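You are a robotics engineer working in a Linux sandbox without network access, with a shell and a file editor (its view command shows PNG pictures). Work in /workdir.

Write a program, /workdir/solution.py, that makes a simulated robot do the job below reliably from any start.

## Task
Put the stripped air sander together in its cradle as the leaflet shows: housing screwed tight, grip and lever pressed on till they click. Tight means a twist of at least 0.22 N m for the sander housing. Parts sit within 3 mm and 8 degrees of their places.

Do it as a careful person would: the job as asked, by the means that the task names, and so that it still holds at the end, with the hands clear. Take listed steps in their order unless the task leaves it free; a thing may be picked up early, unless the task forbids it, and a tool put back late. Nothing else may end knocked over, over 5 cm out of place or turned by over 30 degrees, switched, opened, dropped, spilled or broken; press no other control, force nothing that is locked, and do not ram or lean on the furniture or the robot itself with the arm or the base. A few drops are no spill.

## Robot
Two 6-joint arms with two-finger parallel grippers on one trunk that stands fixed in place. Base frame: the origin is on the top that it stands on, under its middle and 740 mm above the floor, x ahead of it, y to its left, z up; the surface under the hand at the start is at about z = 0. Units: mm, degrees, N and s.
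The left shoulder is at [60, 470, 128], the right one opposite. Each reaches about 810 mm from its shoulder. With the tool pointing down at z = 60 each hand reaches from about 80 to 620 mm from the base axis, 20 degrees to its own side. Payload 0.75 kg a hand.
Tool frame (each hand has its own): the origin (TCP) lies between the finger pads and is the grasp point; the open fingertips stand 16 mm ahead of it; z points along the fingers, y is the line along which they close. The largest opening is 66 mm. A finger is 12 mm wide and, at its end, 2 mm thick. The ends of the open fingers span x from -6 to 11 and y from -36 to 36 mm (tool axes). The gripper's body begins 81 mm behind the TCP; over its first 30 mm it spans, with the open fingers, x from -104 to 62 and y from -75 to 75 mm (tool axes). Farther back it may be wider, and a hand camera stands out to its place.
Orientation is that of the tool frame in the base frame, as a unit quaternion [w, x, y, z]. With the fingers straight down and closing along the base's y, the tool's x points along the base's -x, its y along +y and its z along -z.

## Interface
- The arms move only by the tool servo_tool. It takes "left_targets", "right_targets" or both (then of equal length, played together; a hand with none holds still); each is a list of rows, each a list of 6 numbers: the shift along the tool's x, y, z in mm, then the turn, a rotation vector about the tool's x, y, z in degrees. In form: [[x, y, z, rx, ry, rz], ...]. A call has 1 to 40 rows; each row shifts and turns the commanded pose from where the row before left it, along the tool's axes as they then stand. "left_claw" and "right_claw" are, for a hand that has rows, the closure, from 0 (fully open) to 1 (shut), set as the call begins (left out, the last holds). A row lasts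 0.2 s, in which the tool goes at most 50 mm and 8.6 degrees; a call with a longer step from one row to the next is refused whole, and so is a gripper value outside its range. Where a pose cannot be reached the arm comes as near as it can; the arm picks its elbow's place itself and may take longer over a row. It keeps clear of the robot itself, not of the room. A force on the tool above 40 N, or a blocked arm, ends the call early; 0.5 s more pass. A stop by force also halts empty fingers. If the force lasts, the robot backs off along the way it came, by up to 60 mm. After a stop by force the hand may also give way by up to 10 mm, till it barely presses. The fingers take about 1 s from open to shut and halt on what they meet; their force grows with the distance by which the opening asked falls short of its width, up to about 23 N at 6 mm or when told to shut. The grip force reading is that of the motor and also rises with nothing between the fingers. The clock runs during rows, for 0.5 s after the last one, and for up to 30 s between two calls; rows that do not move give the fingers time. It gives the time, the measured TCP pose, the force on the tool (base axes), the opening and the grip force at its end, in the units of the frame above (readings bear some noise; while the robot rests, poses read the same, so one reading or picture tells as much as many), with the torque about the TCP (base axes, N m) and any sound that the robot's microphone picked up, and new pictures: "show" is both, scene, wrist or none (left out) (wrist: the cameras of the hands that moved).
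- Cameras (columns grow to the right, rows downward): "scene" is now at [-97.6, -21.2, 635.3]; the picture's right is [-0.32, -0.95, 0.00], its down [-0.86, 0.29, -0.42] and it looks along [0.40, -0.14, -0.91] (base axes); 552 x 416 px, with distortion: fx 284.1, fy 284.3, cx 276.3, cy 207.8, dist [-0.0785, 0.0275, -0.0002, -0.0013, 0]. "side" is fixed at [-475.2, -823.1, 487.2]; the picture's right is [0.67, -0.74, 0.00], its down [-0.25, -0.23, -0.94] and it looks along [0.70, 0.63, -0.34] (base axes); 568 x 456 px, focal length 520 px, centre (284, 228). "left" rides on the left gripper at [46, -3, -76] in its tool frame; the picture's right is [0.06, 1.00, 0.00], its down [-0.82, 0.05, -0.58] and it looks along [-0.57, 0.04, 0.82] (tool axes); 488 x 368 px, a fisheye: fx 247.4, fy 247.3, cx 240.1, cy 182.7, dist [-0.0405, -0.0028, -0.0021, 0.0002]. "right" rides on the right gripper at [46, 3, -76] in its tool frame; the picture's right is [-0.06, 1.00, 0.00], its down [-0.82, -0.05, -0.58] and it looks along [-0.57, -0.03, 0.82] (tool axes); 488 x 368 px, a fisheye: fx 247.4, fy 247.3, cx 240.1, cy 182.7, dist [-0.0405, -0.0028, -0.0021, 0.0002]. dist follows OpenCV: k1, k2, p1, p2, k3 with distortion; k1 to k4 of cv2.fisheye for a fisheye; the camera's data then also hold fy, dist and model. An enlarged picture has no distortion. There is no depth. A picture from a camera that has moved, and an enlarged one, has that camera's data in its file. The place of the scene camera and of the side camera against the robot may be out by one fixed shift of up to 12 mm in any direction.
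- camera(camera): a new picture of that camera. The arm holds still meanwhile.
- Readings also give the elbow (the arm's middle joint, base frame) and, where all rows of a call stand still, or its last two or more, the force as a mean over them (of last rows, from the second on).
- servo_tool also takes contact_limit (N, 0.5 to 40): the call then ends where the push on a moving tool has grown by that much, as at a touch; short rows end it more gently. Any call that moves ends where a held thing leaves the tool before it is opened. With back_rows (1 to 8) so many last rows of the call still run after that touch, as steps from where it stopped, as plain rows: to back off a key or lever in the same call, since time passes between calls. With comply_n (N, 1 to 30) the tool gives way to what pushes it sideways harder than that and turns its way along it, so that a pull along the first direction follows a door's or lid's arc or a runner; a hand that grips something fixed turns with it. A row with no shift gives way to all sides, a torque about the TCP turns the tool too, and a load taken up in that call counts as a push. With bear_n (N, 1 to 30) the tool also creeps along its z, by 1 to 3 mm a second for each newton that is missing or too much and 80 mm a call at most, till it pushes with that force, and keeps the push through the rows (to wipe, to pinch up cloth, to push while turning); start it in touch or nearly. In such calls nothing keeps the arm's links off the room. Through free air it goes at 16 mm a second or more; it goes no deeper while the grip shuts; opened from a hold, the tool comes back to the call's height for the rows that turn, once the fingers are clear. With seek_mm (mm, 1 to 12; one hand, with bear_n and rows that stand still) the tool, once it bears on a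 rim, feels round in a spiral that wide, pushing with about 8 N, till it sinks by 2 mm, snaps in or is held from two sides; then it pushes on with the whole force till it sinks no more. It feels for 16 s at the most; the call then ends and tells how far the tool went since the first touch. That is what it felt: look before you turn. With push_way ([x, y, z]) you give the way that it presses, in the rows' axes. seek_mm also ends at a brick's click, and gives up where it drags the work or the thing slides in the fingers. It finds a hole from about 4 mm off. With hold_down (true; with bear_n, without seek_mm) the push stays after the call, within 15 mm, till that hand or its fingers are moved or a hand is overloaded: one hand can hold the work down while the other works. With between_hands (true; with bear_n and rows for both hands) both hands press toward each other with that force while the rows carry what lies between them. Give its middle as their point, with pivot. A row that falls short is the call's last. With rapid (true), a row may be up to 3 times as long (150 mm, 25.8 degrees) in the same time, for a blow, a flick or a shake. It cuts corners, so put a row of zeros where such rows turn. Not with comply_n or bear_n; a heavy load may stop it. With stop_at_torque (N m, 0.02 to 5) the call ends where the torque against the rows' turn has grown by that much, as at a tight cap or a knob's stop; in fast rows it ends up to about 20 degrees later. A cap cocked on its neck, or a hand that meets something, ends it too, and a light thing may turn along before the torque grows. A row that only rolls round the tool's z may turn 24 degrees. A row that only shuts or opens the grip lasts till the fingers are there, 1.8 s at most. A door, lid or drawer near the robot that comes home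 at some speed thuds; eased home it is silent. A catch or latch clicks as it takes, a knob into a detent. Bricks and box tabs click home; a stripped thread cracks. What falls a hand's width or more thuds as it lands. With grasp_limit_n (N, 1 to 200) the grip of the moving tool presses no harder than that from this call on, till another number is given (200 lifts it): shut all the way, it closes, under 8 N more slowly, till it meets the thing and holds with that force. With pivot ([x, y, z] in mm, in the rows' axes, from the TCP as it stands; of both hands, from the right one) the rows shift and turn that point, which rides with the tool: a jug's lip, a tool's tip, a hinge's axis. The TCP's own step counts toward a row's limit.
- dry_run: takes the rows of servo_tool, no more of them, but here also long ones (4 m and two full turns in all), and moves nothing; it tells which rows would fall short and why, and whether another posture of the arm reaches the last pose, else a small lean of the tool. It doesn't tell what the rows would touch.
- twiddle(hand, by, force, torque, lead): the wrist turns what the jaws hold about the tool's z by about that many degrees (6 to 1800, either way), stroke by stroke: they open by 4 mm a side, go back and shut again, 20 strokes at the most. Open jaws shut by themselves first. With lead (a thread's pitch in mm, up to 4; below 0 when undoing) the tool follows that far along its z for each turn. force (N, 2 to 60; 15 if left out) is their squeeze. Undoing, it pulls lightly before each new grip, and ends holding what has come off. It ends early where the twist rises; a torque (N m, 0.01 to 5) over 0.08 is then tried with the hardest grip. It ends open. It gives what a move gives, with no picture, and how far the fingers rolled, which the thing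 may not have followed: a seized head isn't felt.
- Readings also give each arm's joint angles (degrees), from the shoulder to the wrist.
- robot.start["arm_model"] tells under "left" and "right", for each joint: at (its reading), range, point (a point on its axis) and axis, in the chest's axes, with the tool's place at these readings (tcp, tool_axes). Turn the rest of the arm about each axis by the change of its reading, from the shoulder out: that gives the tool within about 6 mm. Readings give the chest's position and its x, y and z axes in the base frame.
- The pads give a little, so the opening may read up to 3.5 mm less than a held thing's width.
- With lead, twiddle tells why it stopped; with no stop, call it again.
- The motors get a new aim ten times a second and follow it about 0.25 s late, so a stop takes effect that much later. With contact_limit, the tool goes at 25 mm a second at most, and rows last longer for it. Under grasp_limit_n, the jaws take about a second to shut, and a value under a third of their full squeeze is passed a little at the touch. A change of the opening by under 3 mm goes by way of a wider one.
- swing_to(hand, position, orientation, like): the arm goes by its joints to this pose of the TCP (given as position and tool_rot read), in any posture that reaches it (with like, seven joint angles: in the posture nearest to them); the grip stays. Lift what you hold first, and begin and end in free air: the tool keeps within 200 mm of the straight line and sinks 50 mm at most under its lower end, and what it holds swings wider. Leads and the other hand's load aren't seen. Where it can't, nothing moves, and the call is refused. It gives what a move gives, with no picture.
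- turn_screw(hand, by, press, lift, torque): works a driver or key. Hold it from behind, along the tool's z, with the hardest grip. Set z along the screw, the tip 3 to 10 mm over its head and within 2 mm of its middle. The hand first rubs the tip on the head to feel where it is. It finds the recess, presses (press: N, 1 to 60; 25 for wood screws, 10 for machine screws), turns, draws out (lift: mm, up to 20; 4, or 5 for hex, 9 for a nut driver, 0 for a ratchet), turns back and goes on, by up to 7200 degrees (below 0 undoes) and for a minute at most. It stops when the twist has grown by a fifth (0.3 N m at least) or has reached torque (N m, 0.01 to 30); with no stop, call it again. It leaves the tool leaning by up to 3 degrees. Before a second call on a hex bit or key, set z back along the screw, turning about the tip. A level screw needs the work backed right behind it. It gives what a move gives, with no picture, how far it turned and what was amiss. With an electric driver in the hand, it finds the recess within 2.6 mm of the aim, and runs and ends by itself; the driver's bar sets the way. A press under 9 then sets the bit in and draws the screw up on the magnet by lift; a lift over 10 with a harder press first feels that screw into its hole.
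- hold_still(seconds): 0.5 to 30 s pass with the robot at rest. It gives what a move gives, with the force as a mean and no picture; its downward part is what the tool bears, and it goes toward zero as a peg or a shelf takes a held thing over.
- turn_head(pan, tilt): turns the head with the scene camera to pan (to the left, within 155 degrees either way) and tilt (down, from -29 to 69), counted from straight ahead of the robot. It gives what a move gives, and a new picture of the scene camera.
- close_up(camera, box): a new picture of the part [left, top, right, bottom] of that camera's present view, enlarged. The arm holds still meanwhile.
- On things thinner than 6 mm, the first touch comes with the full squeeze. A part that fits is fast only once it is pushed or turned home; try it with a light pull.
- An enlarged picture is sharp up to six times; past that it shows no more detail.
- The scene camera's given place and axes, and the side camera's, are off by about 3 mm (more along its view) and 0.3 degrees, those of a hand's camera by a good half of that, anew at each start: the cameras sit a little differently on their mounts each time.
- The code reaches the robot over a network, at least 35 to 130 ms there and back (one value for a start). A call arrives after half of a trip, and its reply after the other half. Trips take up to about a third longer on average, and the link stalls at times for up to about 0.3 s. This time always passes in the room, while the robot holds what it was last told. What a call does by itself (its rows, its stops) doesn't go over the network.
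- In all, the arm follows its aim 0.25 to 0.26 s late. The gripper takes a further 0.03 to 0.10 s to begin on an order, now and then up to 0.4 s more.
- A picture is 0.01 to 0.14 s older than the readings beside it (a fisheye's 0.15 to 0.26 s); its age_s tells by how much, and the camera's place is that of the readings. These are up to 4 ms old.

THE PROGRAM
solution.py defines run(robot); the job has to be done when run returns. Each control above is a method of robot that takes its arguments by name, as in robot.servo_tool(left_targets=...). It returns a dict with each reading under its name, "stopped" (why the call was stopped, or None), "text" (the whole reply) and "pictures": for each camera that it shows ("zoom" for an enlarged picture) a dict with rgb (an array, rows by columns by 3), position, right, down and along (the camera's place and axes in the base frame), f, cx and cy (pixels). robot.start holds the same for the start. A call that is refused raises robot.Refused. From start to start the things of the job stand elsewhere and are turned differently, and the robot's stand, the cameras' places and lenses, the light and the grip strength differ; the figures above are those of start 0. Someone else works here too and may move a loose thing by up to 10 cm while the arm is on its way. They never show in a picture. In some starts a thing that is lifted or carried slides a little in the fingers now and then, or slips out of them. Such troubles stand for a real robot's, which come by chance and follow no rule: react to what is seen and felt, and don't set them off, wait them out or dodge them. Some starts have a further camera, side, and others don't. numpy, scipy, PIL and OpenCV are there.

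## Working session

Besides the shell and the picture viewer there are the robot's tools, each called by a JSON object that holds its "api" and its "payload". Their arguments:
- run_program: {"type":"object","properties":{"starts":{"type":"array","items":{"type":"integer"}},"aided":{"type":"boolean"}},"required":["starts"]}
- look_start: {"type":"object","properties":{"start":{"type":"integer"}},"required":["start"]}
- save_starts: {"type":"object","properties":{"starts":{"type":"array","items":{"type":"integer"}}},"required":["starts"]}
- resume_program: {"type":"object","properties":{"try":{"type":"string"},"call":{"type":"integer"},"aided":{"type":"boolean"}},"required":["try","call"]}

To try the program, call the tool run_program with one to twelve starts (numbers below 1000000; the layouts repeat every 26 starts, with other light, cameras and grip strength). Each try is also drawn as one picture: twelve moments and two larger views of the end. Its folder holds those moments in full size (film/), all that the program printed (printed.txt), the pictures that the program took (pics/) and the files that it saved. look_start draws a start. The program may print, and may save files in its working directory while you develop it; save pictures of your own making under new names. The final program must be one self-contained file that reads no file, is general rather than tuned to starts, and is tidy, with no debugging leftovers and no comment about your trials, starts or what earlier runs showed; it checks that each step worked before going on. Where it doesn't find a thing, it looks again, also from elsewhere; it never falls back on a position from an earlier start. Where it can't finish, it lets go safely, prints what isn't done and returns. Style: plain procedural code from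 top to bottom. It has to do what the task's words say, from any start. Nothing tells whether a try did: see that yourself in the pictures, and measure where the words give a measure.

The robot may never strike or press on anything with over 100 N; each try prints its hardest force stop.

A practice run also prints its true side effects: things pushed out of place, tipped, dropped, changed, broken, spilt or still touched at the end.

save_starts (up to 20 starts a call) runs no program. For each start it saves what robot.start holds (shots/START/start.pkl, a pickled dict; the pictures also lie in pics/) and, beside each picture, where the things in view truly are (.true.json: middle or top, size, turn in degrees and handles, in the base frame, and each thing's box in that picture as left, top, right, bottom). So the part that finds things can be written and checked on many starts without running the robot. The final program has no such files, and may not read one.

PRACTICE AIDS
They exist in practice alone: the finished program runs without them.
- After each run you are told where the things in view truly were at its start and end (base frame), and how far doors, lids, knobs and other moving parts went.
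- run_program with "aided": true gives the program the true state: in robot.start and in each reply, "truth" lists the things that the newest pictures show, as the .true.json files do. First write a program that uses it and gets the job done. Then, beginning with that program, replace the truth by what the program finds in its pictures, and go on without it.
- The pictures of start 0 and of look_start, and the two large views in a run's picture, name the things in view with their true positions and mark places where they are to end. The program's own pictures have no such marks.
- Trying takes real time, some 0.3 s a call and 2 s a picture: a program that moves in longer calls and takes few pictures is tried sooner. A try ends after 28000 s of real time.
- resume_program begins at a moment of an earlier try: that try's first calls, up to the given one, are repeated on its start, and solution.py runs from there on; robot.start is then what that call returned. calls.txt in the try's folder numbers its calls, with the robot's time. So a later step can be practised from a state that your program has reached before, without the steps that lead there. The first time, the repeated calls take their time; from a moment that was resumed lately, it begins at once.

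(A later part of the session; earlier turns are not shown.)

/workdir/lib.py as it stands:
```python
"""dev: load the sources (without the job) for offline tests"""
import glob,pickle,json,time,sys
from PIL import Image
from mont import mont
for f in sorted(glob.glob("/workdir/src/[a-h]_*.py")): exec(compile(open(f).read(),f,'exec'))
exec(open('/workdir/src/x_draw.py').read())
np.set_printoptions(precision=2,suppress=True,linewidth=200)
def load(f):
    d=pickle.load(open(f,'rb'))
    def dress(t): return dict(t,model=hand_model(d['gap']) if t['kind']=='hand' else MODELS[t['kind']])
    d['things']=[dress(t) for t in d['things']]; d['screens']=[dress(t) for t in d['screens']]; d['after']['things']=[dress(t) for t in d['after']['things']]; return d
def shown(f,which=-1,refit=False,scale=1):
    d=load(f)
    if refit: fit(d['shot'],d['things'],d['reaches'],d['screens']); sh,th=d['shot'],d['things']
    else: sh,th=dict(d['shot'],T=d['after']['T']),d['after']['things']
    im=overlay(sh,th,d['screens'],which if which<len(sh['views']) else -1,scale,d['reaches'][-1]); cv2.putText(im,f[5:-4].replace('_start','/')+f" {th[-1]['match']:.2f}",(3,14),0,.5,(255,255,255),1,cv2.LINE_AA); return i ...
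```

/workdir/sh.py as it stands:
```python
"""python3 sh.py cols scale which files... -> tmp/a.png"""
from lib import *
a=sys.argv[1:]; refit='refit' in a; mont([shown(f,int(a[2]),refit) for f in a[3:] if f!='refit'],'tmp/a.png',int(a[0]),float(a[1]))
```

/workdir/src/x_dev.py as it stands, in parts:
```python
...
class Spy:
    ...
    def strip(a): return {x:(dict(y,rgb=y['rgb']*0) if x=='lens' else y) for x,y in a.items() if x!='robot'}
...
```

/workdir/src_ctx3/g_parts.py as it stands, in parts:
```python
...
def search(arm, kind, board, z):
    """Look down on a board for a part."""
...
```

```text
                                                                                                                                                                                                                                                                                                                                                                                                                                                                                                                                                                                                                                                                                                                                                                                                                                                                                                                                                                                                                                                                                                                                                                                                                                                                                                                                                                                                                                                                                                                                                                                                                                                                                                                                                                                                                                                         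                                                                                                                                                                                                                                                                                                                                                                                                                                                                                                                                                                                                                                                               
real 8052 | 1ok1 | 2FAIL | 3FAIL | 4FAIL | 11FAIL | 12FAIL | 15ok1 | 17ok1

start 107: the program ran to its end; ended at 3947 s after 1692 calls; force stops 0; side effects: none; picture: runs/042_start107/film.png
truly, at the start (base frame, mm): ball bearing middle [243.0, 112.0, 22.0], turned -96.0 degrees; ball bearing middle [252.0, 192.0, 22.0], turned -96.0 degrees; bronze end plate middle [260.0, 271.0, 23.0], turned -66.0 degrees; motor cylinder middle [331.0, 183.0, 29.0], turned -71.0 degrees; slotted rotor middle [323.0, 104.0, 29.0], turned -86.0 degrees; bronze end plate middle [340.0, 263.0, 23.0], turned -136.0 degrees; rotor vane middle [150.0, -73.0, 21.0], turned -119.0 degrees; rotor vane middle [134.0, -101.0, 21.0], turned -119.0 degrees; rotor vane middle [119.0, -129.0, 21.0], turned -119.0 degrees; rotor vane middle [103.0, -157.0, 21.0], turned -119.0 degrees; rotor vane middle [87.0, -185.0, 21.0], turned -119.0 degrees; sander housing middle [329.0, -291.0, 32.0], turned -94.0 degrees; palm grip middle [303.0, -441.0, 24.0], turned -70.0 degrees; paddle lever middle [239.0, -464.0, 36.0], turned -70.0 degrees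; sander foot middle [270.0, -38.0, 47.0], turned -90.0 degrees; motor parts board middle [292.0, 188.0, 9.0], turned -96.0 degrees
truly, at the end (base frame, mm): ball bearing middle [253.0, 127.0, 20.0], turned -78.0 degrees; ball bearing middle [269.0, -51.0, 48.0], turned -101.0 degrees; bronze end plate middle [270.0, -51.0, 87.0], turned -91.0 degrees; motor cylinder middle [270.0, -51.0, 59.0], turned -91.0 degrees; slotted rotor middle [269.0, -51.0, 63.0], turned -92.0 degrees; bronze end plate middle [270.0, -51.0, 78.0], turned -91.0 degrees; rotor vane middle [150.0, -73.0, 21.0], turned -119.0 degrees; rotor vane middle [134.0, -101.0, 21.0], turned -119.0 degrees; rotor vane middle [119.0, -129.0, 21.0], turned -119.0 degrees; rotor vane middle [103.0, -157.0, 21.0], turned -119.0 degrees; rotor vane middle [87.0, -185.0, 21.0], turned -119.0 degrees; sander housing middle [268.0, -79.0, 77.0], turned -92.0 degrees; palm grip middle [264.0, -373.0, 17.0], turned 132.0 degrees; paddle lever middle [182.0, -343.0, 26.0], turned -93.0 degrees; lever rest middle [273.0, -451.0, 28.0], turned -69.0 degrees; leaflet middle [539.0, -390.0, 133.0], turned -87.0 degrees
                                                                                                                                                                                                                                                                                                                                                                                                                                                                                                                                                                                                                                                                                                                                                                                                                                                                                                                                                                                                                                                                                                                                                                                                                                                  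                                                                                                                                                                                                                                                                                                                                                                                                                                                                                                                                                                                                                                                                                                                                                                                                                                                                                                                                                                                                                                                                                                                                                                                                                                                                    
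real 8377 | 1ok2 | 2FAIL | 3FAIL | 4FAIL | 11FAIL | 12FAIL | 15FAIL | 17FAIL

start 108: the program ran to its end; ended at 1773 s after 830 calls; force stops 1, the hardest at 51 N; side effects: none; picture: runs/042_start108/film.png
truly, at the start (base frame, mm): ball bearing middle [284.0, 137.0, 22.0], turned -80.0 degrees; ball bearing middle [270.0, 216.0, 22.0], turned -80.0 degrees; bronze end plate middle [256.0, 295.0, 23.0], turned -50.0 degrees; motor cylinder middle [349.0, 230.0, 29.0], turned -55.0 degrees; slotted rotor middle [363.0, 151.0, 29.0], turned -70.0 degrees; bronze end plate middle [335.0, 309.0, 23.0], turned -120.0 degrees; rotor vane middle [178.0, -194.0, 21.0], turned -96.0 degrees; rotor vane middle [175.0, -226.0, 21.0], turned -96.0 degrees; rotor vane middle [171.0, -258.0, 21.0], turned -96.0 degrees; rotor vane middle [168.0, -290.0, 21.0], turned -96.0 degrees; rotor vane middle [165.0, -321.0, 21.0], turned -96.0 degrees; sander housing middle [313.0, -280.0, 32.0], turned -84.0 degrees; palm grip middle [280.0, -482.0, 24.0], turned -125.0 degrees; paddle lever middle [224.0, -443.0, 36.0], turned -125.0 degrees; leaflet middle [513.0, -427.0, 133.0], turned -98.0 degrees; lever rest middle [255.0, -465.0, 28.0], turned -125.0 degrees
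truly, at the end (base frame, mm): ball bearing middle [284.0, 137.0, 22.0], turned -80.0 degrees; ball bearing middle [270.0, -50.0, 48.0], turned -97.0 degrees; bronze end plate middle [270.0, -50.0, 53.0], turned -90.0 degrees; motor cylinder middle [270.0, -50.0, 68.0], turned -91.0 degrees; slotted rotor middle [275.0, -38.0, 93.0], turned -46.0 degrees; bronze end plate middle [335.0, 309.0, 23.0], turned -120.0 degrees; rotor vane middle [177.0, -194.0, 21.0], turned -100.0 degrees; rotor vane middle [172.0, -226.0, 21.0], turned -100.0 degrees; rotor vane middle [167.0, -257.0, 21.0], turned -99.0 degrees; rotor vane middle [160.0, -289.0, 21.0], turned -99.0 degrees; rotor vane middle [156.0, -320.0, 21.0], turned -99.0 degrees; sander housing middle [403.0, -250.0, 24.0], turned 41.0 degrees; palm grip middle [280.0, -482.0, 24.0], turned -125.0 degrees; paddle lever middle [224.0, -443.0, 36.0], turned -125.0 degrees; lever rest middle [255.0, -465.0, 28.0], turned -125.0 degrees; leaflet middle [516.0, -428.0, 133.0], turned -99.0 degrees
                                                                                                                                                                                                                                                                                                                                                                                                                                                                                                                                                                                                                                                                                                                                                                                                                                                                                                                                                                                                                                                                                                                                                                                                                                                                                                                                                                                    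                                                                                                                                                                                                                                                                                                                                                                                                                                                                                                                                                                                                                                                                                                                                                                                                                                                                                                                                                                                                                                                                                                         
real 5027 | 3ok1 | 4FAIL | 6FAIL | 7FAIL | 8FAIL | 9FAIL | 10FAIL | 13FAIL | 15FAIL | 16FAIL | 17FAIL

start 109: the program ran to its end; ended at 1223 s after 882 calls; force stops 0; side effects: none; picture: runs/042_start109/film.png
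truly, at the start (base frame, mm): ball bearing middle [236.0, 114.0, 22.0], turned -110.0 degrees; ball bearing middle [264.0, 189.0, 22.0], turned -110.0 degrees; bronze end plate middle [292.0, 264.0, 23.0], turned -80.0 degrees; motor cylinder middle [339.0, 161.0, 29.0], turned -85.0 degrees; slotted rotor middle [311.0, 86.0, 29.0], turned -100.0 degrees; bronze end plate middle [367.0, 236.0, 23.0], turned -150.0 degrees; rotor vane middle [271.0, -219.0, 21.0], turned -110.0 degrees; rotor vane middle [260.0, -249.0, 21.0], turned -110.0 degrees; rotor vane middle [250.0, -279.0, 21.0], turned -110.0 degrees; rotor vane middle [239.0, -309.0, 21.0], turned -110.0 degrees; rotor vane middle [228.0, -339.0, 21.0], turned -110.0 degrees; sander housing middle [361.0, -199.0, 32.0], turned -75.0 degrees; palm grip middle [296.0, -464.0, 24.0], turned -94.0 degrees; paddle lever middle [228.0, -459.0, 36.0], turned -94.0 degrees; sander foot middle [220.0, -87.0, 47.0], turned -90.0 degrees; motor parts board middle [301.0, 175.0, 9.0], turned -110.0 degrees
truly, at the end (base frame, mm): ball bearing middle [220.0, -99.0, 48.0], turned -119.0 degrees; ball bearing middle [220.0, -99.0, 83.0], turned -132.0 degrees; bronze end plate middle [220.0, -99.0, 53.0], turned -90.0 degrees; motor cylinder middle [220.0, -99.0, 68.0], turned -90.0 degrees; slotted rotor middle [220.0, -99.0, 68.0], turned -90.0 degrees; bronze end plate middle [298.0, -29.0, 17.0], turned 116.0 degrees; rotor vane middle [271.0, -219.0, 21.0], turned -110.0 degrees; rotor vane middle [260.0, -249.0, 21.0], turned -110.0 degrees; rotor vane middle [250.0, -279.0, 21.0], turned -110.0 degrees; rotor vane middle [239.0, -309.0, 21.0], turned -110.0 degrees; rotor vane middle [228.0, -339.0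, 21.0], turned -110.0 degrees; sander housing middle [220.0, -127.0, 77.0], turned -90.0 degrees; palm grip middle [220.0, -99.0, 112.0], turned 8.0 degrees; paddle lever middle [212.0, -103.0, 107.0], turned -89.0 degrees; lever rest middle [280.0, -468.0, 28.0], turned -95.0 degrees; leaflet middle [528.0, -494.0, 133.0], turned -89.0 degrees
                                                                                                                                                                                                                                                                                                                                                                                                                                                                                                                                                                                                                                                                                                                                                                                                                                                                                                                                                                                                                                                                                                                                                                                                                                                                                                                                                                                                                                                                                                                                                                                                                                                                                                                                                                                                                                                                                                                                                                                                                                                                                                                                    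                                                                                                                                                                                                                                                                                                                                                                                                    
real 2016 | 1ok1 | 2ok1 | 11FAIL | 12FAIL | 15ok1 | 17FAIL

start 110: the program ran to its end; ended at 3144 s after 1539 calls; force stops 0; side effects: none; picture: runs/042_start110/film.png
truly, at the start (base frame, mm): ball bearing middle [257.0, 164.0, 22.0], turned -91.0 degrees; ball bearing middle [259.0, 244.0, 22.0], turned -91.0 degrees; bronze end plate middle [261.0, 324.0, 23.0], turned -61.0 degrees; motor cylinder middle [339.0, 242.0, 29.0], turned -66.0 degrees; slotted rotor middle [337.0, 162.0, 29.0], turned -81.0 degrees; bronze end plate middle [341.0, 322.0, 23.0], turned -131.0 degrees; rotor vane middle [113.0, -161.0, 21.0], turned -91.0 degrees; rotor vane middle [112.0, -193.0, 21.0], turned -91.0 degrees; rotor vane middle [112.0, -225.0, 21.0], turned -91.0 degrees; rotor vane middle [111.0, -257.0, 21.0], turned -91.0 degrees; rotor vane middle [110.0, -289.0, 21.0], turned -91.0 degrees; sander housing middle [324.0, -268.0, 32.0], turned -90.0 degrees; palm grip middle [324.0, -476.0, 24.0], turned -106.0 degrees; paddle lever middle [259.0, -457.0, 36.0], turned -106.0 degrees; sander foot middle [270.0, -38.0, 47.0], turned -90.0 degrees; lever rest middle [295.0, -468.0, 28.0], turned -106.0 degrees
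truly, at the end (base frame, mm): ball bearing middle [270.0, -51.0, 48.0], turned -104.0 degrees; ball bearing middle [310.0, 11.0, 16.0], turned 160.0 degrees; bronze end plate middle [261.0, 272.0, 20.0], turned -67.0 degrees; motor cylinder middle [273.0, -51.0, 59.0], turned -104.0 degrees; slotted rotor middle [350.0, -202.0, 11.0], turned -160.0 degrees; bronze end plate middle [296.0, 49.0, 25.0], turned -162.0 degrees; rotor vane middle [113.0, -161.0, 21.0], turned -91.0 degrees; rotor vane middle [112.0, -193.0, 21.0], turned -91.0 degrees; rotor vane middle [112.0, -225.0, 21.0], turned -91.0 degrees; rotor vane middle [111.0, -257.0, 21.0], turned -91.0 degrees; rotor vane middle [110.0, -289.0, 21.0], turned -91.0 degrees; sander housing middle [334.0, -272.0, 32.0], turned -85.0 degrees; palm grip middle [324.0, -476.0, 24.0], turned -106.0 degrees; paddle lever middle [259.0, -457.0, 36.0], turned -106.0 degrees; lever rest middle [295.0, -468.0, 28.0], turned -106.0 degrees; motor parts board middle [299.0, 243.0, 9.0], turned -91.0 degrees
                                                                                                                                                                                                                                                                                                                                                                                                                                                                                                                                                                                                                                                                                                                                                                                                                                                                                                                                                                                                                                                                                                                                                                                                                                                                                                                                                                            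                                                                                                                                                                                                                                                                                                                                                                                                                                                                                                                                                                                                                                                                                                                                                                                                                                                                                                                                                                                                                                                                                                                                 
real 7351 | 1ok1 | 2FAIL | 3FAIL | 4FAIL | 11FAIL | 12FAIL | 13FAIL | 15FAIL | 17FAIL

start 111: the program ran to its end; ended at 1329 s after 1003 calls; force stops 3, the hardest at 49 N; side effects: none; picture: runs/042_start111/film.png
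truly, at the start (base frame, mm): ball bearing middle [270.0, 148.0, 22.0], turned -91.0 degrees; ball bearing middle [271.0, 228.0, 22.0], turned -91.0 degrees; bronze end plate middle [273.0, 308.0, 23.0], turned -61.0 degrees; motor cylinder middle [351.0, 226.0, 29.0], turned -66.0 degrees; slotted rotor middle [350.0, 146.0, 29.0], turned -81.0 degrees; bronze end plate middle [353.0, 306.0, 23.0], turned -131.0 degrees; rotor vane middle [113.0, -122.0, 21.0], turned -67.0 degrees; rotor vane middle [126.0, -152.0, 21.0], turned -67.0 degrees; rotor vane middle [138.0, -181.0, 21.0], turned -67.0 degrees; rotor vane middle [150.0, -211.0, 21.0], turned -67.0 degrees; rotor vane middle [162.0, -241.0, 21.0], turned -67.0 degrees; sander housing middle [345.0, -280.0, 32.0], turned -73.0 degrees; palm grip middle [322.0, -436.0, 24.0], turned -65.0 degrees; paddle lever middle [260.0, -464.0, 36.0], turned -65.0 degrees; leaflet middle [594.0, -401.0, 133.0], turned -107.0 degrees; sander foot middle [270.0, -38.0, 47.0], turned -90.0 degrees
truly, at the end (base frame, mm): ball bearing middle [270.0, -51.0, 90.0], turned -88.0 degrees; ball bearing middle [270.0, -51.0, 48.0], turned -122.0 degrees; bronze end plate middle [270.0, -51.0, 53.0], turned -91.0 degrees; motor cylinder middle [269.0, -51.0, 68.0], turned -89.0 degrees; slotted rotor middle [269.0, -51.0, 68.0], turned -93.0 degrees; bronze end plate middle [270.0, -51.0, 84.0], turned -91.0 degrees; rotor vane middle [113.0, -122.0, 21.0], turned -68.0 degrees; rotor vane middle [125.0, -152.0, 21.0], turned -68.0 degrees; rotor vane middle [138.0, -182.0, 21.0], turned -68.0 degrees; rotor vane middle [150.0, -211.0, 21.0], turned -68.0 degrees; rotor vane middle [162.0, -241.0, 21.0], turned -68.0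 degrees; sander housing middle [395.0, -413.0, 32.0], turned -147.0 degrees; palm grip middle [300.0, -445.0, 28.0], turned 172.0 degrees; paddle lever middle [222.0, -198.0, 15.0], turned -20.0 degrees; lever rest middle [296.0, -450.0, 28.0], turned -66.0 degrees; motor parts board middle [311.0, 227.0, 9.0], turned -91.0 degrees
                                                                                                                                                                                                                                                                                                                                                                                                                                                                                                                                                                                                                                                                                                                                                                                                                                                                                                                                                                                                                                                                                                                                                                                                                                                                                                                                                                                                                                                                                                                                                                                                                                                                                                                                                                                                                                                                                                                                                                                                                                                                                                                                                 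                                                                                                                                                                                                                                                                                                                                                                                       
real 2534 | 1ok1 | 2ok2 | 11ok1 | 12FAIL | 15FAIL | 17FAIL

start 112: the program ran to its end; ended at 812 s after 630 calls; force stops 0; side effects: none; picture: runs/042_start112/film.png
truly, at the start (base frame, mm): ball bearing middle [134.0, 99.0, 22.0], turned -77.0 degrees; ball bearing middle [115.0, 177.0, 22.0], turned -77.0 degrees; bronze end plate middle [96.0, 255.0, 23.0], turned -47.0 degrees; motor cylinder middle [193.0, 196.0, 29.0], turned -52.0 degrees; slotted rotor middle [212.0, 118.0, 29.0], turned -67.0 degrees; bronze end plate middle [174.0, 273.0, 23.0], turned -117.0 degrees; sander housing middle [357.0, -234.0, 32.0], turned -92.0 degrees; palm grip middle [341.0, -493.0, 24.0], turned -78.0 degrees; paddle lever middle [275.0, -506.0, 36.0], turned -78.0 degrees; leaflet middle [546.0, -435.0, 133.0], turned -88.0 degrees; lever rest middle [312.0, -499.0, 28.0], turned -78.0 degrees; vane holder middle [94.0, -235.0, 9.0], turned -101.0 degrees; sander foot middle [220.0, -88.0, 47.0], turned -90.0 degrees; motor parts board middle [154.0, 186.0, 9.0], turned -77.0 degrees
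truly, at the end (base frame, mm): ball bearing middle [134.0, 99.0, 22.0], turned -77.0 degrees; ball bearing middle [219.0, -101.0, 48.0], turned -70.0 degrees; bronze end plate middle [219.0, -101.0, 53.0], turned -91.0 degrees; motor cylinder middle [219.0, -101.0, 68.0], turned -90.0 degrees; slotted rotor middle [220.0, -101.0, 68.0], turned -94.0 degrees; bronze end plate middle [175.0, 274.0, 23.0], turned -117.0 degrees; rotor vane middle [211.0, -111.0, 68.0], turned -128.0 degrees; rotor vane middle [226.0, -111.0, 68.0], turned 123.0 degrees; rotor vane middle [208.0, -96.0, 68.0], turned -22.0 degrees; sander housing middle [219.0, -129.0, 77.0], turned -91.0 degrees; palm grip middle [219.0, -101.0, 112.0], turned -49.0 degrees; paddle lever middle [219.0, -120.0, 104.0], turned -91.0 degrees; lever rest middle [309.0, -500.0, 28.0], turned -78.0 degrees; leaflet middle [546.0, -435.0, 133.0], turned -88.0 degrees; motor parts board middle [154.0, 187.0, 9.0], turned -77.0 degrees; vane holder middle [96.0, -239.0, 9.0], turned -100.0 degrees
                                                                                                                                                                                                                                                                                                                                                                                                                                                                                                                                                                                                                                                                                                                                                                                                                                                                                                                                                                                                                                                                                                                                                                                                                                                                                                                                                                              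                                                                                                                                                                                                                                                                                                                                                                                                                                                                                                                                                                                                                                                                                                                                                                                                                                                                                                                                                                                                                                                                                                                                                                      
real 1184 | 1ok1 | 2ok1 | 8ok1 | 15ok1 | 17ok1

start 113: the program ran to its end; ended at 1338 s after 810 calls; force stops 0; side effects: none; picture: runs/042_start113/film.png
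truly, at the start (base frame, mm): ball bearing middle [198.0, 137.0, 22.0], turned -78.0 degrees; ball bearing middle [181.0, 215.0, 22.0], turned -78.0 degrees; bronze end plate middle [164.0, 293.0, 23.0], turned -48.0 degrees; motor cylinder middle [259.0, 233.0, 29.0], turned -53.0 degrees; slotted rotor middle [277.0, 154.0, 29.0], turned -68.0 degrees; bronze end plate middle [242.0, 311.0, 23.0], turned -118.0 degrees; rotor vane middle [87.0, -106.0, 21.0], turned -63.0 degrees; rotor vane middle [102.0, -135.0, 21.0], turned -63.0 degrees; rotor vane middle [116.0, -163.0, 21.0], turned -63.0 degrees; rotor vane middle [131.0, -192.0, 21.0], turned -63.0 degrees; rotor vane middle [145.0, -220.0, 21.0], turned -63.0 degrees; sander housing middle [289.0, -230.0, 32.0], turned -80.0 degrees; palm grip middle [296.0, -420.0, 24.0], turned -86.0 degrees; paddle lever middle [228.0, -424.0, 36.0], turned -86.0 degrees; sander foot middle [270.0, -37.0, 47.0], turned -90.0 degrees; leaflet middle [506.0, -447.0, 133.0], turned -103.0 degrees
truly, at the end (base frame, mm): ball bearing middle [203.0, 125.0, 21.0], turned -78.0 degrees; ball bearing middle [271.0, -51.0, 48.0], turned -79.0 degrees; bronze end plate middle [271.0, -51.0, 53.0], turned -90.0 degrees; motor cylinder middle [271.0, -51.0, 68.0], turned -90.0 degrees; slotted rotor middle [271.0, -51.0, 68.0], turned -97.0 degrees; bronze end plate middle [238.0, 30.0, 30.0], turned 132.0 degrees; rotor vane middle [87.0, -106.0, 21.0], turned -63.0 degrees; rotor vane middle [102.0, -135.0, 21.0], turned -63.0 degrees; rotor vane middle [116.0, -163.0, 21.0], turned -63.0 degrees; rotor vane middle [131.0, -192.0, 21.0], turned -63.0 degrees; rotor vane middle [145.0, -220.0, 21.0], turned -63.0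 degrees; sander housing middle [269.0, -79.0, 77.0], turned -94.0 degrees; palm grip middle [271.0, -51.0, 112.0], turned -53.0 degrees; paddle lever middle [270.0, -71.0, 105.0], turned -95.0 degrees; leaflet middle [506.0, -447.0, 133.0], turned -103.0 degrees; lever rest middle [282.0, -422.0, 28.0], turned -87.0 degrees
                                                                                                                                                                                                                                                                                                                                                                                                                                                                                                                                                                                                                                                                                                                                                                                                                                                                                                                                                                                                                                                                                                                                                                                                                                                                                                                                                                                                                                                                                                                                                                                                                                                                                                                                                                                                                                                                                                                                                                                                                                                                                                                                                         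                                                                                                                                                                                                                                                                                                                                                                               
real 3202 | 3ok1 | 4FAIL | 11FAIL | 12FAIL | 15ok1 | 17ok1

start 114: the program ran to its end; ended at 1504 s after 638 calls; force stops 0; side effects: none; picture: runs/042_start114/film.png
truly, at the start (base frame, mm): ball bearing middle [185.0, 159.0, 22.0], turned -108.0 degrees; ball bearing middle [209.0, 235.0, 22.0], turned -108.0 degrees; bronze end plate middle [234.0, 311.0, 23.0], turned -78.0 degrees; motor cylinder middle [285.0, 210.0, 29.0], turned -83.0 degrees; slotted rotor middle [261.0, 134.0, 29.0], turned -98.0 degrees; bronze end plate middle [310.0, 286.0, 23.0], turned -148.0 degrees; rotor vane middle [166.0, -128.0, 21.0], turned -91.0 degrees; rotor vane middle [166.0, -160.0, 21.0], turned -91.0 degrees; rotor vane middle [165.0, -192.0, 21.0], turned -91.0 degrees; rotor vane middle [165.0, -224.0, 21.0], turned -91.0 degrees; rotor vane middle [164.0, -256.0, 21.0], turned -91.0 degrees; sander housing middle [375.0, -270.0, 32.0], turned -81.0 degrees; palm grip middle [385.0, -433.0, 24.0], turned -80.0 degrees; paddle lever middle [318.0, -444.0, 36.0], turned -80.0 degrees; sander foot middle [270.0, -38.0, 47.0], turned -90.0 degrees; motor parts board middle [247.0, 222.0, 9.0], turned -108.0 degrees
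truly, at the end (base frame, mm): ball bearing middle [214.0, 87.0, 4.0], turned -112.0 degrees; ball bearing middle [269.0, -49.0, 48.0], turned -120.0 degrees; bronze end plate middle [269.0, -49.0, 53.0], turned -90.0 degrees; motor cylinder middle [269.0, -50.0, 68.0], turned -90.0 degrees; slotted rotor middle [269.0, -50.0, 68.0], turned -94.0 degrees; bronze end plate middle [310.0, 286.0, 23.0], turned -148.0 degrees; rotor vane middle [262.0, -59.0, 68.0], turned -128.0 degrees; rotor vane middle [276.0, -60.0, 68.0], turned 124.0 degrees; rotor vane middle [258.0, -45.0, 68.0], turned -21.0 degrees; rotor vane middle [281.0, -47.0, 68.0], turned -166.0 degrees; sander housing middle [328.0, -278.0, 24.0], turned -77.0 degrees; palm grip middle [385.0, -433.0, 24.0], turned -80.0 degrees; paddle lever middle [318.0, -444.0, 36.0], turned -80.0 degrees; lever rest middle [356.0, -438.0, 28.0], turned -80.0 degrees; leaflet middle [558.0, -441.0, 133.0], turned -85.0 degrees; motor parts board middle [247.0, 222.0, 9.0], turned -108.0 degrees
                                                                                                                                                                                                                                                                                                                                                                                                                                                                                                                                                                                                                                                                                                                                                                                                                                                                                                                                                                                                                                                                                                                                                                                                                                                                                                                                                                                    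                                                                                                                                                                                                                                                                                                                                                                                                                                                                                                                                                                                                                                                                                                                                                                                                                                                                                                                                                                                                                                                                                                                                                    
real 4954 | 1ok1 | 2ok1 | 10ok1 | 13FAIL | 15FAIL | 17FAIL

start 115: the program ran to its end; ended at 1402 s after 850 calls; force stops 0; side effects: none; picture: runs/042_start115/film.png
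truly, at the start (base frame, mm): ball bearing middle [270.0, 85.0, 22.0], turned -98.0 degrees; ball bearing middle [281.0, 164.0, 22.0], turned -98.0 degrees; bronze end plate middle [292.0, 243.0, 23.0], turned -68.0 degrees; motor cylinder middle [360.0, 153.0, 29.0], turned -73.0 degrees; slotted rotor middle [350.0, 74.0, 29.0], turned -88.0 degrees; bronze end plate middle [371.0, 233.0, 23.0], turned -138.0 degrees; rotor vane middle [174.0, -250.0, 21.0], turned -127.0 degrees; rotor vane middle [155.0, -276.0, 21.0], turned -127.0 degrees; rotor vane middle [135.0, -302.0, 21.0], turned -127.0 degrees; rotor vane middle [116.0, -327.0, 21.0], turned -127.0 degrees; sander housing middle [360.0, -258.0, 32.0], turned -101.0 degrees; palm grip middle [396.0, -480.0, 24.0], turned -88.0 degrees; paddle lever middle [329.0, -482.0, 36.0], turned -88.0 degrees; lever rest middle [367.0, -481.0, 28.0], turned -88.0 degrees; leaflet middle [583.0, -387.0, 133.0], turned -85.0 degrees; vane holder middle [135.0, -302.0, 9.0], turned -127.0 degrees
truly, at the end (base frame, mm): ball bearing middle [270.0, 85.0, 22.0], turned -97.0 degrees; ball bearing middle [270.0, -100.0, 48.0], turned -114.0 degrees; bronze end plate middle [270.0, -101.0, 53.0], turned -90.0 degrees; motor cylinder middle [271.0, -101.0, 68.0], turned -93.0 degrees; slotted rotor middle [325.0, 20.0, 16.0], turned -92.0 degrees; bronze end plate middle [371.0, 233.0, 23.0], turned -138.0 degrees; rotor vane middle [189.0, -225.0, 21.0], turned -126.0 degrees; rotor vane middle [170.0, -252.0, 21.0], turned -126.0 degrees; rotor vane middle [151.0, -277.0, 21.0], turned -125.0 degrees; rotor vane middle [133.0, -303.0, 21.0], turned -126.0 degrees; rotor vane middle [115.0, -329.0, 21.0],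 turned -125.0 degrees; sander housing middle [270.0, -129.0, 77.0], turned -91.0 degrees; palm grip middle [366.0, -398.0, 15.0], turned 106.0 degrees; paddle lever middle [237.0, -280.0, 26.0], turned 128.0 degrees; lever rest middle [366.0, -481.0, 28.0], turned -88.0 degrees; leaflet middle [583.0, -387.0, 133.0], turned -85.0 degrees
                                                                                                                                                                                                                                                                                                                                                                                                                                                                                                                                                                                                                                                                                                                                                                                                                                                                                                                                                                                                                                                                                                                                                                                                                                                                                                                                                                                                                                                                                                                                                                                                                                                                                                                                                                                                                                                                                                                                                                                                                                                                                                                                           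                                                                                                                                                                                                                                                                                                                                                            
real 2928 | 3ok1 | 4FAIL | 6FAIL | 7FAIL | 8FAIL | 9FAIL | 10FAIL | 13ok1 | 15FAIL | 17FAIL
```

```bash
cd /workdir; cat t34.py | head -30; for s in 104 105 106 107 108 109 110 111 112 113 114 115; do echo "== $s"; grep -v "^ " runs/042_start$s/printed.txt | grep -v "^== \|^plan\|^real\|DROP [a-z]" | python3 -c "
import sys,re,ast
cur=None;out=[]
for l in sys.stdin:
    l=l.strip()
    if l.startswith('DROPPED'):
        i=l.index('[{') if '[{' in l else None
        T=ast.literal_eval(l[i:]) if i else []
        out.append('\n  '+l[8:i][:50]+' '+' '.join(f\"{[round(x) for x in t['centre']]}t{t['tilt']}\" for t in T if t['centre'][2]!=21 and not (t['tilt']==0 and t['centre'][2] in (22,23,48,53,68))))
    elif l.startswith('OK'): out.append(' OK' if not l.endswith(' 0') else '')
    else:
        m=re.search(r\"^(.*?): \w+\('(.*)'\)\",l); out.append(' |'+(m[2].replace('the ','')[:26] if m else l[:40]))
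s=''.join(out)
for line in s.split('\n')[1:]: print(line[:250])
"; done
```

```text
import re,glob,sys,numpy as np
rows=[]
for d in sorted(glob.glob(f'runs/{sys.argv[1]}_start*')):
    s=d.split('start')[1]; L=open(d+'/printed.txt').read().split('\n')
    for i,l in enumerate(L):
        m=re.match(r'DROPPED (\d+) (.*) row (\d+) from \[(.*?)\] (\[.*\])',l)
        if not m: continue
        k=int(m[1]); at=np.array(m[4].split(),float); near=eval(m[5]); res=[]
        for x in L[i+2:]:
            if x.startswith('== step'): break
            if x.startswith('OK') or 'Mishap(' in x or 'Error' in x or 'Refused' in x: res.append(re.sub(r'.*Mishap\(','',x)[:45])
        near=[t for t in near if not (m[2]=='vane' and t['tilt']<3 and abs(t['centre'][2]-21)<1)]
        near.sort(key=lambda t:np.linalg.norm(np.array(t['centre'][:2])-at[:2]))
        rows.append((m[2].split()[-1],f"{s} k{k} row{m[3]} from{at.astype(int)} -> "+' ; '.join(f"{np.array(t['centre']).astype(int)} t{t['tilt']}" for t in near[:2 if m[2]!='vane' else 3])+'  '+' / '.join(res)))
for a,b in sorted(rows): print(a,b)
== 104
  3 cylinder row 6 from [275. 145.  55.]  [281, 146, 29]t0 OK
  4 rotor row 30 from [211. -99. 104.]   OK
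  11 upper plate row 27 from [227. -35. 118.]  [219, -99, 53]t180 [235, -34, 37]t0 |upper plate is no longer w OK
  12 bearing row 30 from [208. -98. 113.]  [212, -90, 96]t16 OK
  13 housing row 11 from [ 326. -278.   63.]  [327, -303, 32]t0 OK
  15 grip row 23 from [ 259. -211.  129.]  [245, -232, 9]t178 |grip is no longer where it |cannot get fingers round g |grip is no longer where it
  17 lever row 12 from [ 275. -460.   94.]  [184, -468, 18]t90 |lever is no longer where i |lever is no longer where i |lever is no longer where i |The sander is assembled.
== 105
  1 bearing row 35 from [ 266. -104.  102.]  [270, -100, 50]t6 OK
  2 lower plate row 17 from [246. 129. 104.]  [248, 133, 20]t171 |lower plate is no longer w |lower plate is no longer w |lower plate is no longer w |cylinder does not sit righ |cylinder does not sit righ |cylinder does not sit righ |cylinder does no
  13 housing row 12 from [ 344. -306.   79.]  [289, -342, 24]t90 |cannot find housing |cannot find housing |cannot find housing |housing |housing |housing |housing |housing |housing |housing |housing |The sander is assembled.
== 106
  1 bearing row 8 from [257. 181.  68.]   OK
  2 lower plate row 18 from [267. 130. 106.]  [271, 126, 23]t164 |lower plate is no longer w |lower plate is no longer w |lower plate is no longer w |cylinder does not sit righ |cylinder does not sit righ |cylinder does not sit righ |cylinder does no
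  11 upper plate row 15 from [341. 203. 100.]  [271, 126, 23]t164 |upper plate does not sit r |upper plate does not sit r |upper plate does not sit r |bearing is no longer where |bearing is no longer where |bearing is no longer where |bearing is no l
  15 grip row 10 from [ 393. -443.   69.]  [404, -448, 24]t0 OK
  17 lever row 9 from [ 325. -458.   67.]  [335, -460, 36]t0 OK |The sander is assembled.
== 107
  1 bearing row 35 from [264. -52. 103.]  [272, -51, 93]t28 |bearing does not go in OK
  2 lower plate row 31 from [264. -41. 110.]  [279, 3, 41]t11 |lower plate is no longer w |lower plate is no longer w |lower plate is no longer w |cylinder does not sit righ |cylinder does not sit righ |cylinder does not sit righ |cylinder does not s
  11 upper plate row 25 from [275.   6. 116.]  [282, 5, 41]t10 [286, 11, 49]t10 |upper plate does not sit r |upper plate does not sit r |upper plate does not sit r
  12 bearing row 16 from [249. 128. 104.]  [253, 127, 20]t17 |bearing is no longer where |bearing is no longer where |bearing is no longer where
  15 grip row 14 from [ 300. -424.  112.]  [268, -375, 18]t152 |grip is no longer where it |grip is no longer where it |fingers have missed grip
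  17 lever row 17 from [ 243. -386.   98.]  [182, -343, 26]t146 |lever is no longer where i |lever is no longer where i |lever is no longer where i |The sander is assembled.
== 108
  3 cylinder row 35 from [270. -53.  91.]   OK
  4 rotor row 14 from [344. 114. 102.]   |part has slipped out of fi |cannot find rotor |cannot find rotor |rotor |rotor |rotor |rotor |rotor |rotor |rotor |rotor |rotor |rotor |rotor |rotor |rotor |rotor |rotor |rotor |rotor |rotor |rotor |rotor
  13 housing row 30 from [267. -48. 105.]  [403, -250, 24]t90 |housing is no longer where |cannot find housing |housing is no longer where |housing |housing |housing |housing |collar is no longer where  |collar is no longer where  |collar is no longe
== 109
  1 bearing row 34 from [ 212. -106.  101.]   OK
  2 lower plate row 29 from [ 212. -105.  107.]  [220, -100, 80]t167 OK
  11 upper plate row 31 from [222. -76. 119.]  [219, -99, 53]t180 [298, -29, 17]t0 |cannot get fingers round u |cannot get fingers round u |cannot get fingers round u
  12 bearing row 36 from [ 211. -105.  101.]  [219, -99, 83]t0 |bearing does not sit right |bearing does not sit right |bearing does not sit right
  15 grip row 5 from [ 301. -460.   46.]  [295, -465, 24]t0 OK
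  17 lever row 41 from [ 214. -123.  109.]  [212, -102, 107]t23 |lever is no longer where i |lever is no longer where i |lever is no longer where i |The sander is assembled.
== 110
  1 bearing row 38 from [266. -41. 104.]  [311, 10, 16]t180 OK
  2 lower plate row 16 from [255. 270. 102.]  [262, 272, 20]t172 |lower plate is no longer w |lower plate is no longer w |lower plate is no longer w |cylinder does not sit righ |cylinder has slipped out o |cylinder does not sit righ |cylinder does no
  11 upper plate row 25 from [274.  31. 115.]  [261, 272, 20]t172 [284, 31, 37]t0 |upper plate is no longer w |upper plate is no longer w |upper plate is no longer w |bearing is no longer where |bearing is no longer where
  12 bearing row 20 from [263. -43. 110.]  [67, 119, 4]t180 |bearing does not go in
  13 housing row 6 from [ 314. -236.   37.]  [324, -258, 32]t0 |housing does not go in |housing does not go in |cannot make out housing in |housing |housing |housing |housing |housing |housing |housing |housing |The sander is assembled.
== 111
  1 bearing row 35 from [263. -54. 103.]   OK
  2 lower plate row 10 from [270. 304.  72.]  [271, 310, 23]t180 |lower plate is no longer w OK
  11 upper plate row 18 from [318. 180. 106.]  [269, -49, 53]t180 [321, 184, 17]t0 OK
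  12 bearing row 24 from [260. -53. 119.]  [270, -50, 93]t22 |bearing is no longer where |fingers have missed bearin |cannot get fingers round b
  15 grip row 21 from [ 289. -235.  125.]  [248, -219, 9]t178 |grip does not go in |grip does not go in |grip is no longer where it
  17 lever row 41 from [258. -62.  95.]  [222, -198, 15]t79 |lever is no longer where i |lever is no longer where i |lever is no longer where i |The sander is assembled.
== 112
  1 bearing row 11 from [114. 182.  82.]   OK
  2 lower plate row 10 from [ 98. 257.  72.]  [97, 257, 23]t180 OK
  8 vane row 29 from [209. -99.  95.]   OK
  15 grip row 14 from [ 335. -486.  114.]  [335, -479, 30]t0 OK
  17 lever row 41 from [ 220. -126.   96.]  [219, -120, 104]t4 OK |The sander is assembled.
== 113
  3 cylinder row 6 from [255. 233.  55.]  [258, 233, 29]t0 OK
  4 rotor row 34 from [267. -48. 100.]   |cannot get fingers round r |cannot get fingers round r |cannot get fingers round r
  11 upper plate row 40 from [265. -40. 103.]  [269, -50, 53]t180 [238, 30, 30]t146 |upper plate is no longer w |upper plate is no longer w |upper plate is no longer w
  12 bearing row 13 from [199. 130. 100.]   |bearing is no longer where |bearing is no longer where |bearing is no longer where
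  15 grip row 4 from [ 293. -418.   37.]  [296, -419, 24]t0 OK
  17 lever row 34 from [259. -71. 110.]  [264, -55, 107]t14 OK |The sander is assembled.
== 114
  1 bearing row 17 from [213.  85. 106.]  [214, 87, 4]t0 OK
  2 lower plate row 40 from [266. -52.  99.]  [269, -50, 79]t172 OK
  10 vane row 36 from [269. -32.  88.]   OK
  13 housing row 9 from [ 369. -238.   54.]  [328, -278, 24]t90 |housing is no longer where |cannot find housing |housing is no longer where |housing |housing |housing |housing |housing |housing |housing |housing |The sander is assembled.
== 115
  3 cylinder row 37 from [272. -97.  98.]   OK
  4 rotor row 19 from [282. -73. 117.]  [325, 20, 16]t90 |cannot find rotor |cannot find rotor |cannot find rotor |rotor |rotor |rotor |rotor |rotor |rotor |rotor |rotor |rotor |rotor |rotor |rotor |rotor |rotor |rotor |rotor |rotor |rotor |rotor |ro
  13 housing row 22 from [ 273. -104.  108.]  [270, -129, 77]t0 OK
  15 grip row 14 from [ 387. -467.  114.]  [370, -403, 16]t158 |grip is no longer where it |fingers have missed grip |fingers have missed grip
  17 lever row 25 from [ 277. -172.  114.]  [237, -280, 26]t146 |lever is no longer where i |lever is no longer where i |lever is no longer where i |The sander is assembled.
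```

```bash
cd /workdir && python3 - <<'E'
import re,glob,subprocess
fs=[]
for s,k in [(105,2),(106,2),(107,2),(110,2),(110,11),(104,11),(111,2),(107,12),(113,12),(113,11),(111,12),(109,17)]:
    L=open(f'runs/042_start{s}/printed.txt').read().split('\n'); i=[n for n,l in enumerate(L) if l.startswith(f'DROPPED {k} ')][0]
    j=[n for n in range(i,len(L)) if 'no longer' in L[n]][0]
    f=[re.search(r'f\d+_\w+',l)[0] for l in L[i:j] if re.search(r'\[f\d+_',l)]
    print(s,k,[l.strip()[:75] for l in L[i:j] if re.search(r'\[f\d+_',l)][-3:]); fs.append(f'runs/042_start{s}/{f[-1]}.pkl')
open('tmp/A.txt','w').write(' '.join(fs))
E
python3 sh.py 4 .8 -1 $(cat tmp/A.txt)
```

```text
105 2 ['[f050_lowerplate c140]  lower plate m0.74/261 [ 0.01  0.32 -0.    0.    0. ', '[f051_upperplate c140]  upper plate m0.59/296', '[f052_lowerplate c143]  lower plate m0.37/261 [ 1.11 -0.86 -0.41  0.    0. ']
106 2 ['[f044_lowerplate c135]  lower plate m0.62/261 [-0.62 -0.13  0.02  0.    0. ', '[f045_upperplate c135]  upper plate m0.52/296', '[f046_lowerplate c138]  lower plate m0.26/261 [ 0.11  1.69  0.2   0.    0. ']
107 2 ['[f122_lowerplate c275]  lower plate m0.64/210 [-1.91  0.82  0.02  0.    0. ', '[f123_upperplate c275]  upper plate m0.54/245', '[f124_lowerplate c278]  lower plate m0.43/261 [ 6.16 -1.01 -0.59  0.    0. ']
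110 2 ['[f054_lowerplate c146]  lower plate m1.00/249 [ 0.44 -0.49 -0.28  0.    0. ', '[f055_upperplate c146]  upper plate m0.80/284', '[f056_lowerplate c149]  lower plate m0.36/261 [ 0.35 -3.27 -1.4   0.    0. ']
110 11 ['[f5641_upperplate c854]  upper plate m0.62/246 [1.13 1.27 0.03 0.   0.   0.', '[f5642_upperplate c854]  upper plate m0.53/296', '[f5643_upperplate c857]  upper plate m0.27/220 [-1.83 -2.55 -5.13  0.    0.']
104 11 ['[f090_upperplate c267]  upper plate m0.62/296 [ 2.25 -0.36  0.01  0.    0. ', '[f091_upperplate c267]  upper plate m0.62/296', '[f092_upperplate c270]  upper plate m0.20/296 [-0.01  2.58 -0.09  0.    0. ']
111 2 ['[f040_lowerplate c96]  lower plate m0.22/261 [-0.54  0.26 -1.34  1.24 -0.65', '[f041_upperplate c96]  upper plate m0.47/296', '[f042_lowerplate c99]  lower plate m0.48/261 [-0.4   0.22 -2.65  0.    0.  ']
107 12 ['[f7837_bearing c1338]  bearing m0.09/101 [ 0.02  0.11  0.64 -0.56 -0.4  -0.', '[f7838_bearing c1341]  bearing m0.95/101 [ 0.67  0.01 -0.    0.    0.    0.', '[f7839_bearing c1344]  bearing m0.30/101 [-2.14  0.06 -0.27  0.    0.    0.']
113 12 ['[f903_bearing c477]  bearing m0.58/101 [ 0.21 -0.88 -0.    0.    0.    0.  ', '[f904_bearing c477]  bearing m0.60/101 [ 0.63 -0.71  0.01  0.    0.    0.  ', '[f905_bearing c480]  bearing m0.23/101 [1.29 1.24 2.47 0.   0.   0.  ]']
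113 11 ['[f121_upperplate c323]  upper plate m0.64/296 [ 1.69 -0.24 -0.11  0.    0. ', '[f122_upperplate c323]  upper plate m0.64/296', '[f123_upperplate c326]  upper plate m0.18/296 [-2.24  2.33 -0.32  0.    0. ']
111 12 ['[f543_bearing c394]  bearing m0.15/101 [ 1.29 -0.1   5.56 -1.49  0.23 -0.01', '[f544_bearing c394]  bearing m0.17/101 [-0.97  0.46  3.64 -0.81 -0.21  0.  ', '[f577_bearing c397]  bearing m0.44/101 [-2.2   2.26  1.15 -1.43 -0.44  0.01']
109 17 ['[f1514_lever c792]  lever m0.43/197 [ 0.86 -0.01 -0.01  0.    0.   -1.32]', '[f1515_lever c792]  lever m0.66/197 [-0.74 -0.79  0.01  0.    0.   -0.09]', '[f1516_lever c795]  lever m0.27/197 [-0.59 -1.97 -1.36  0.    0.   -0.58]']
```

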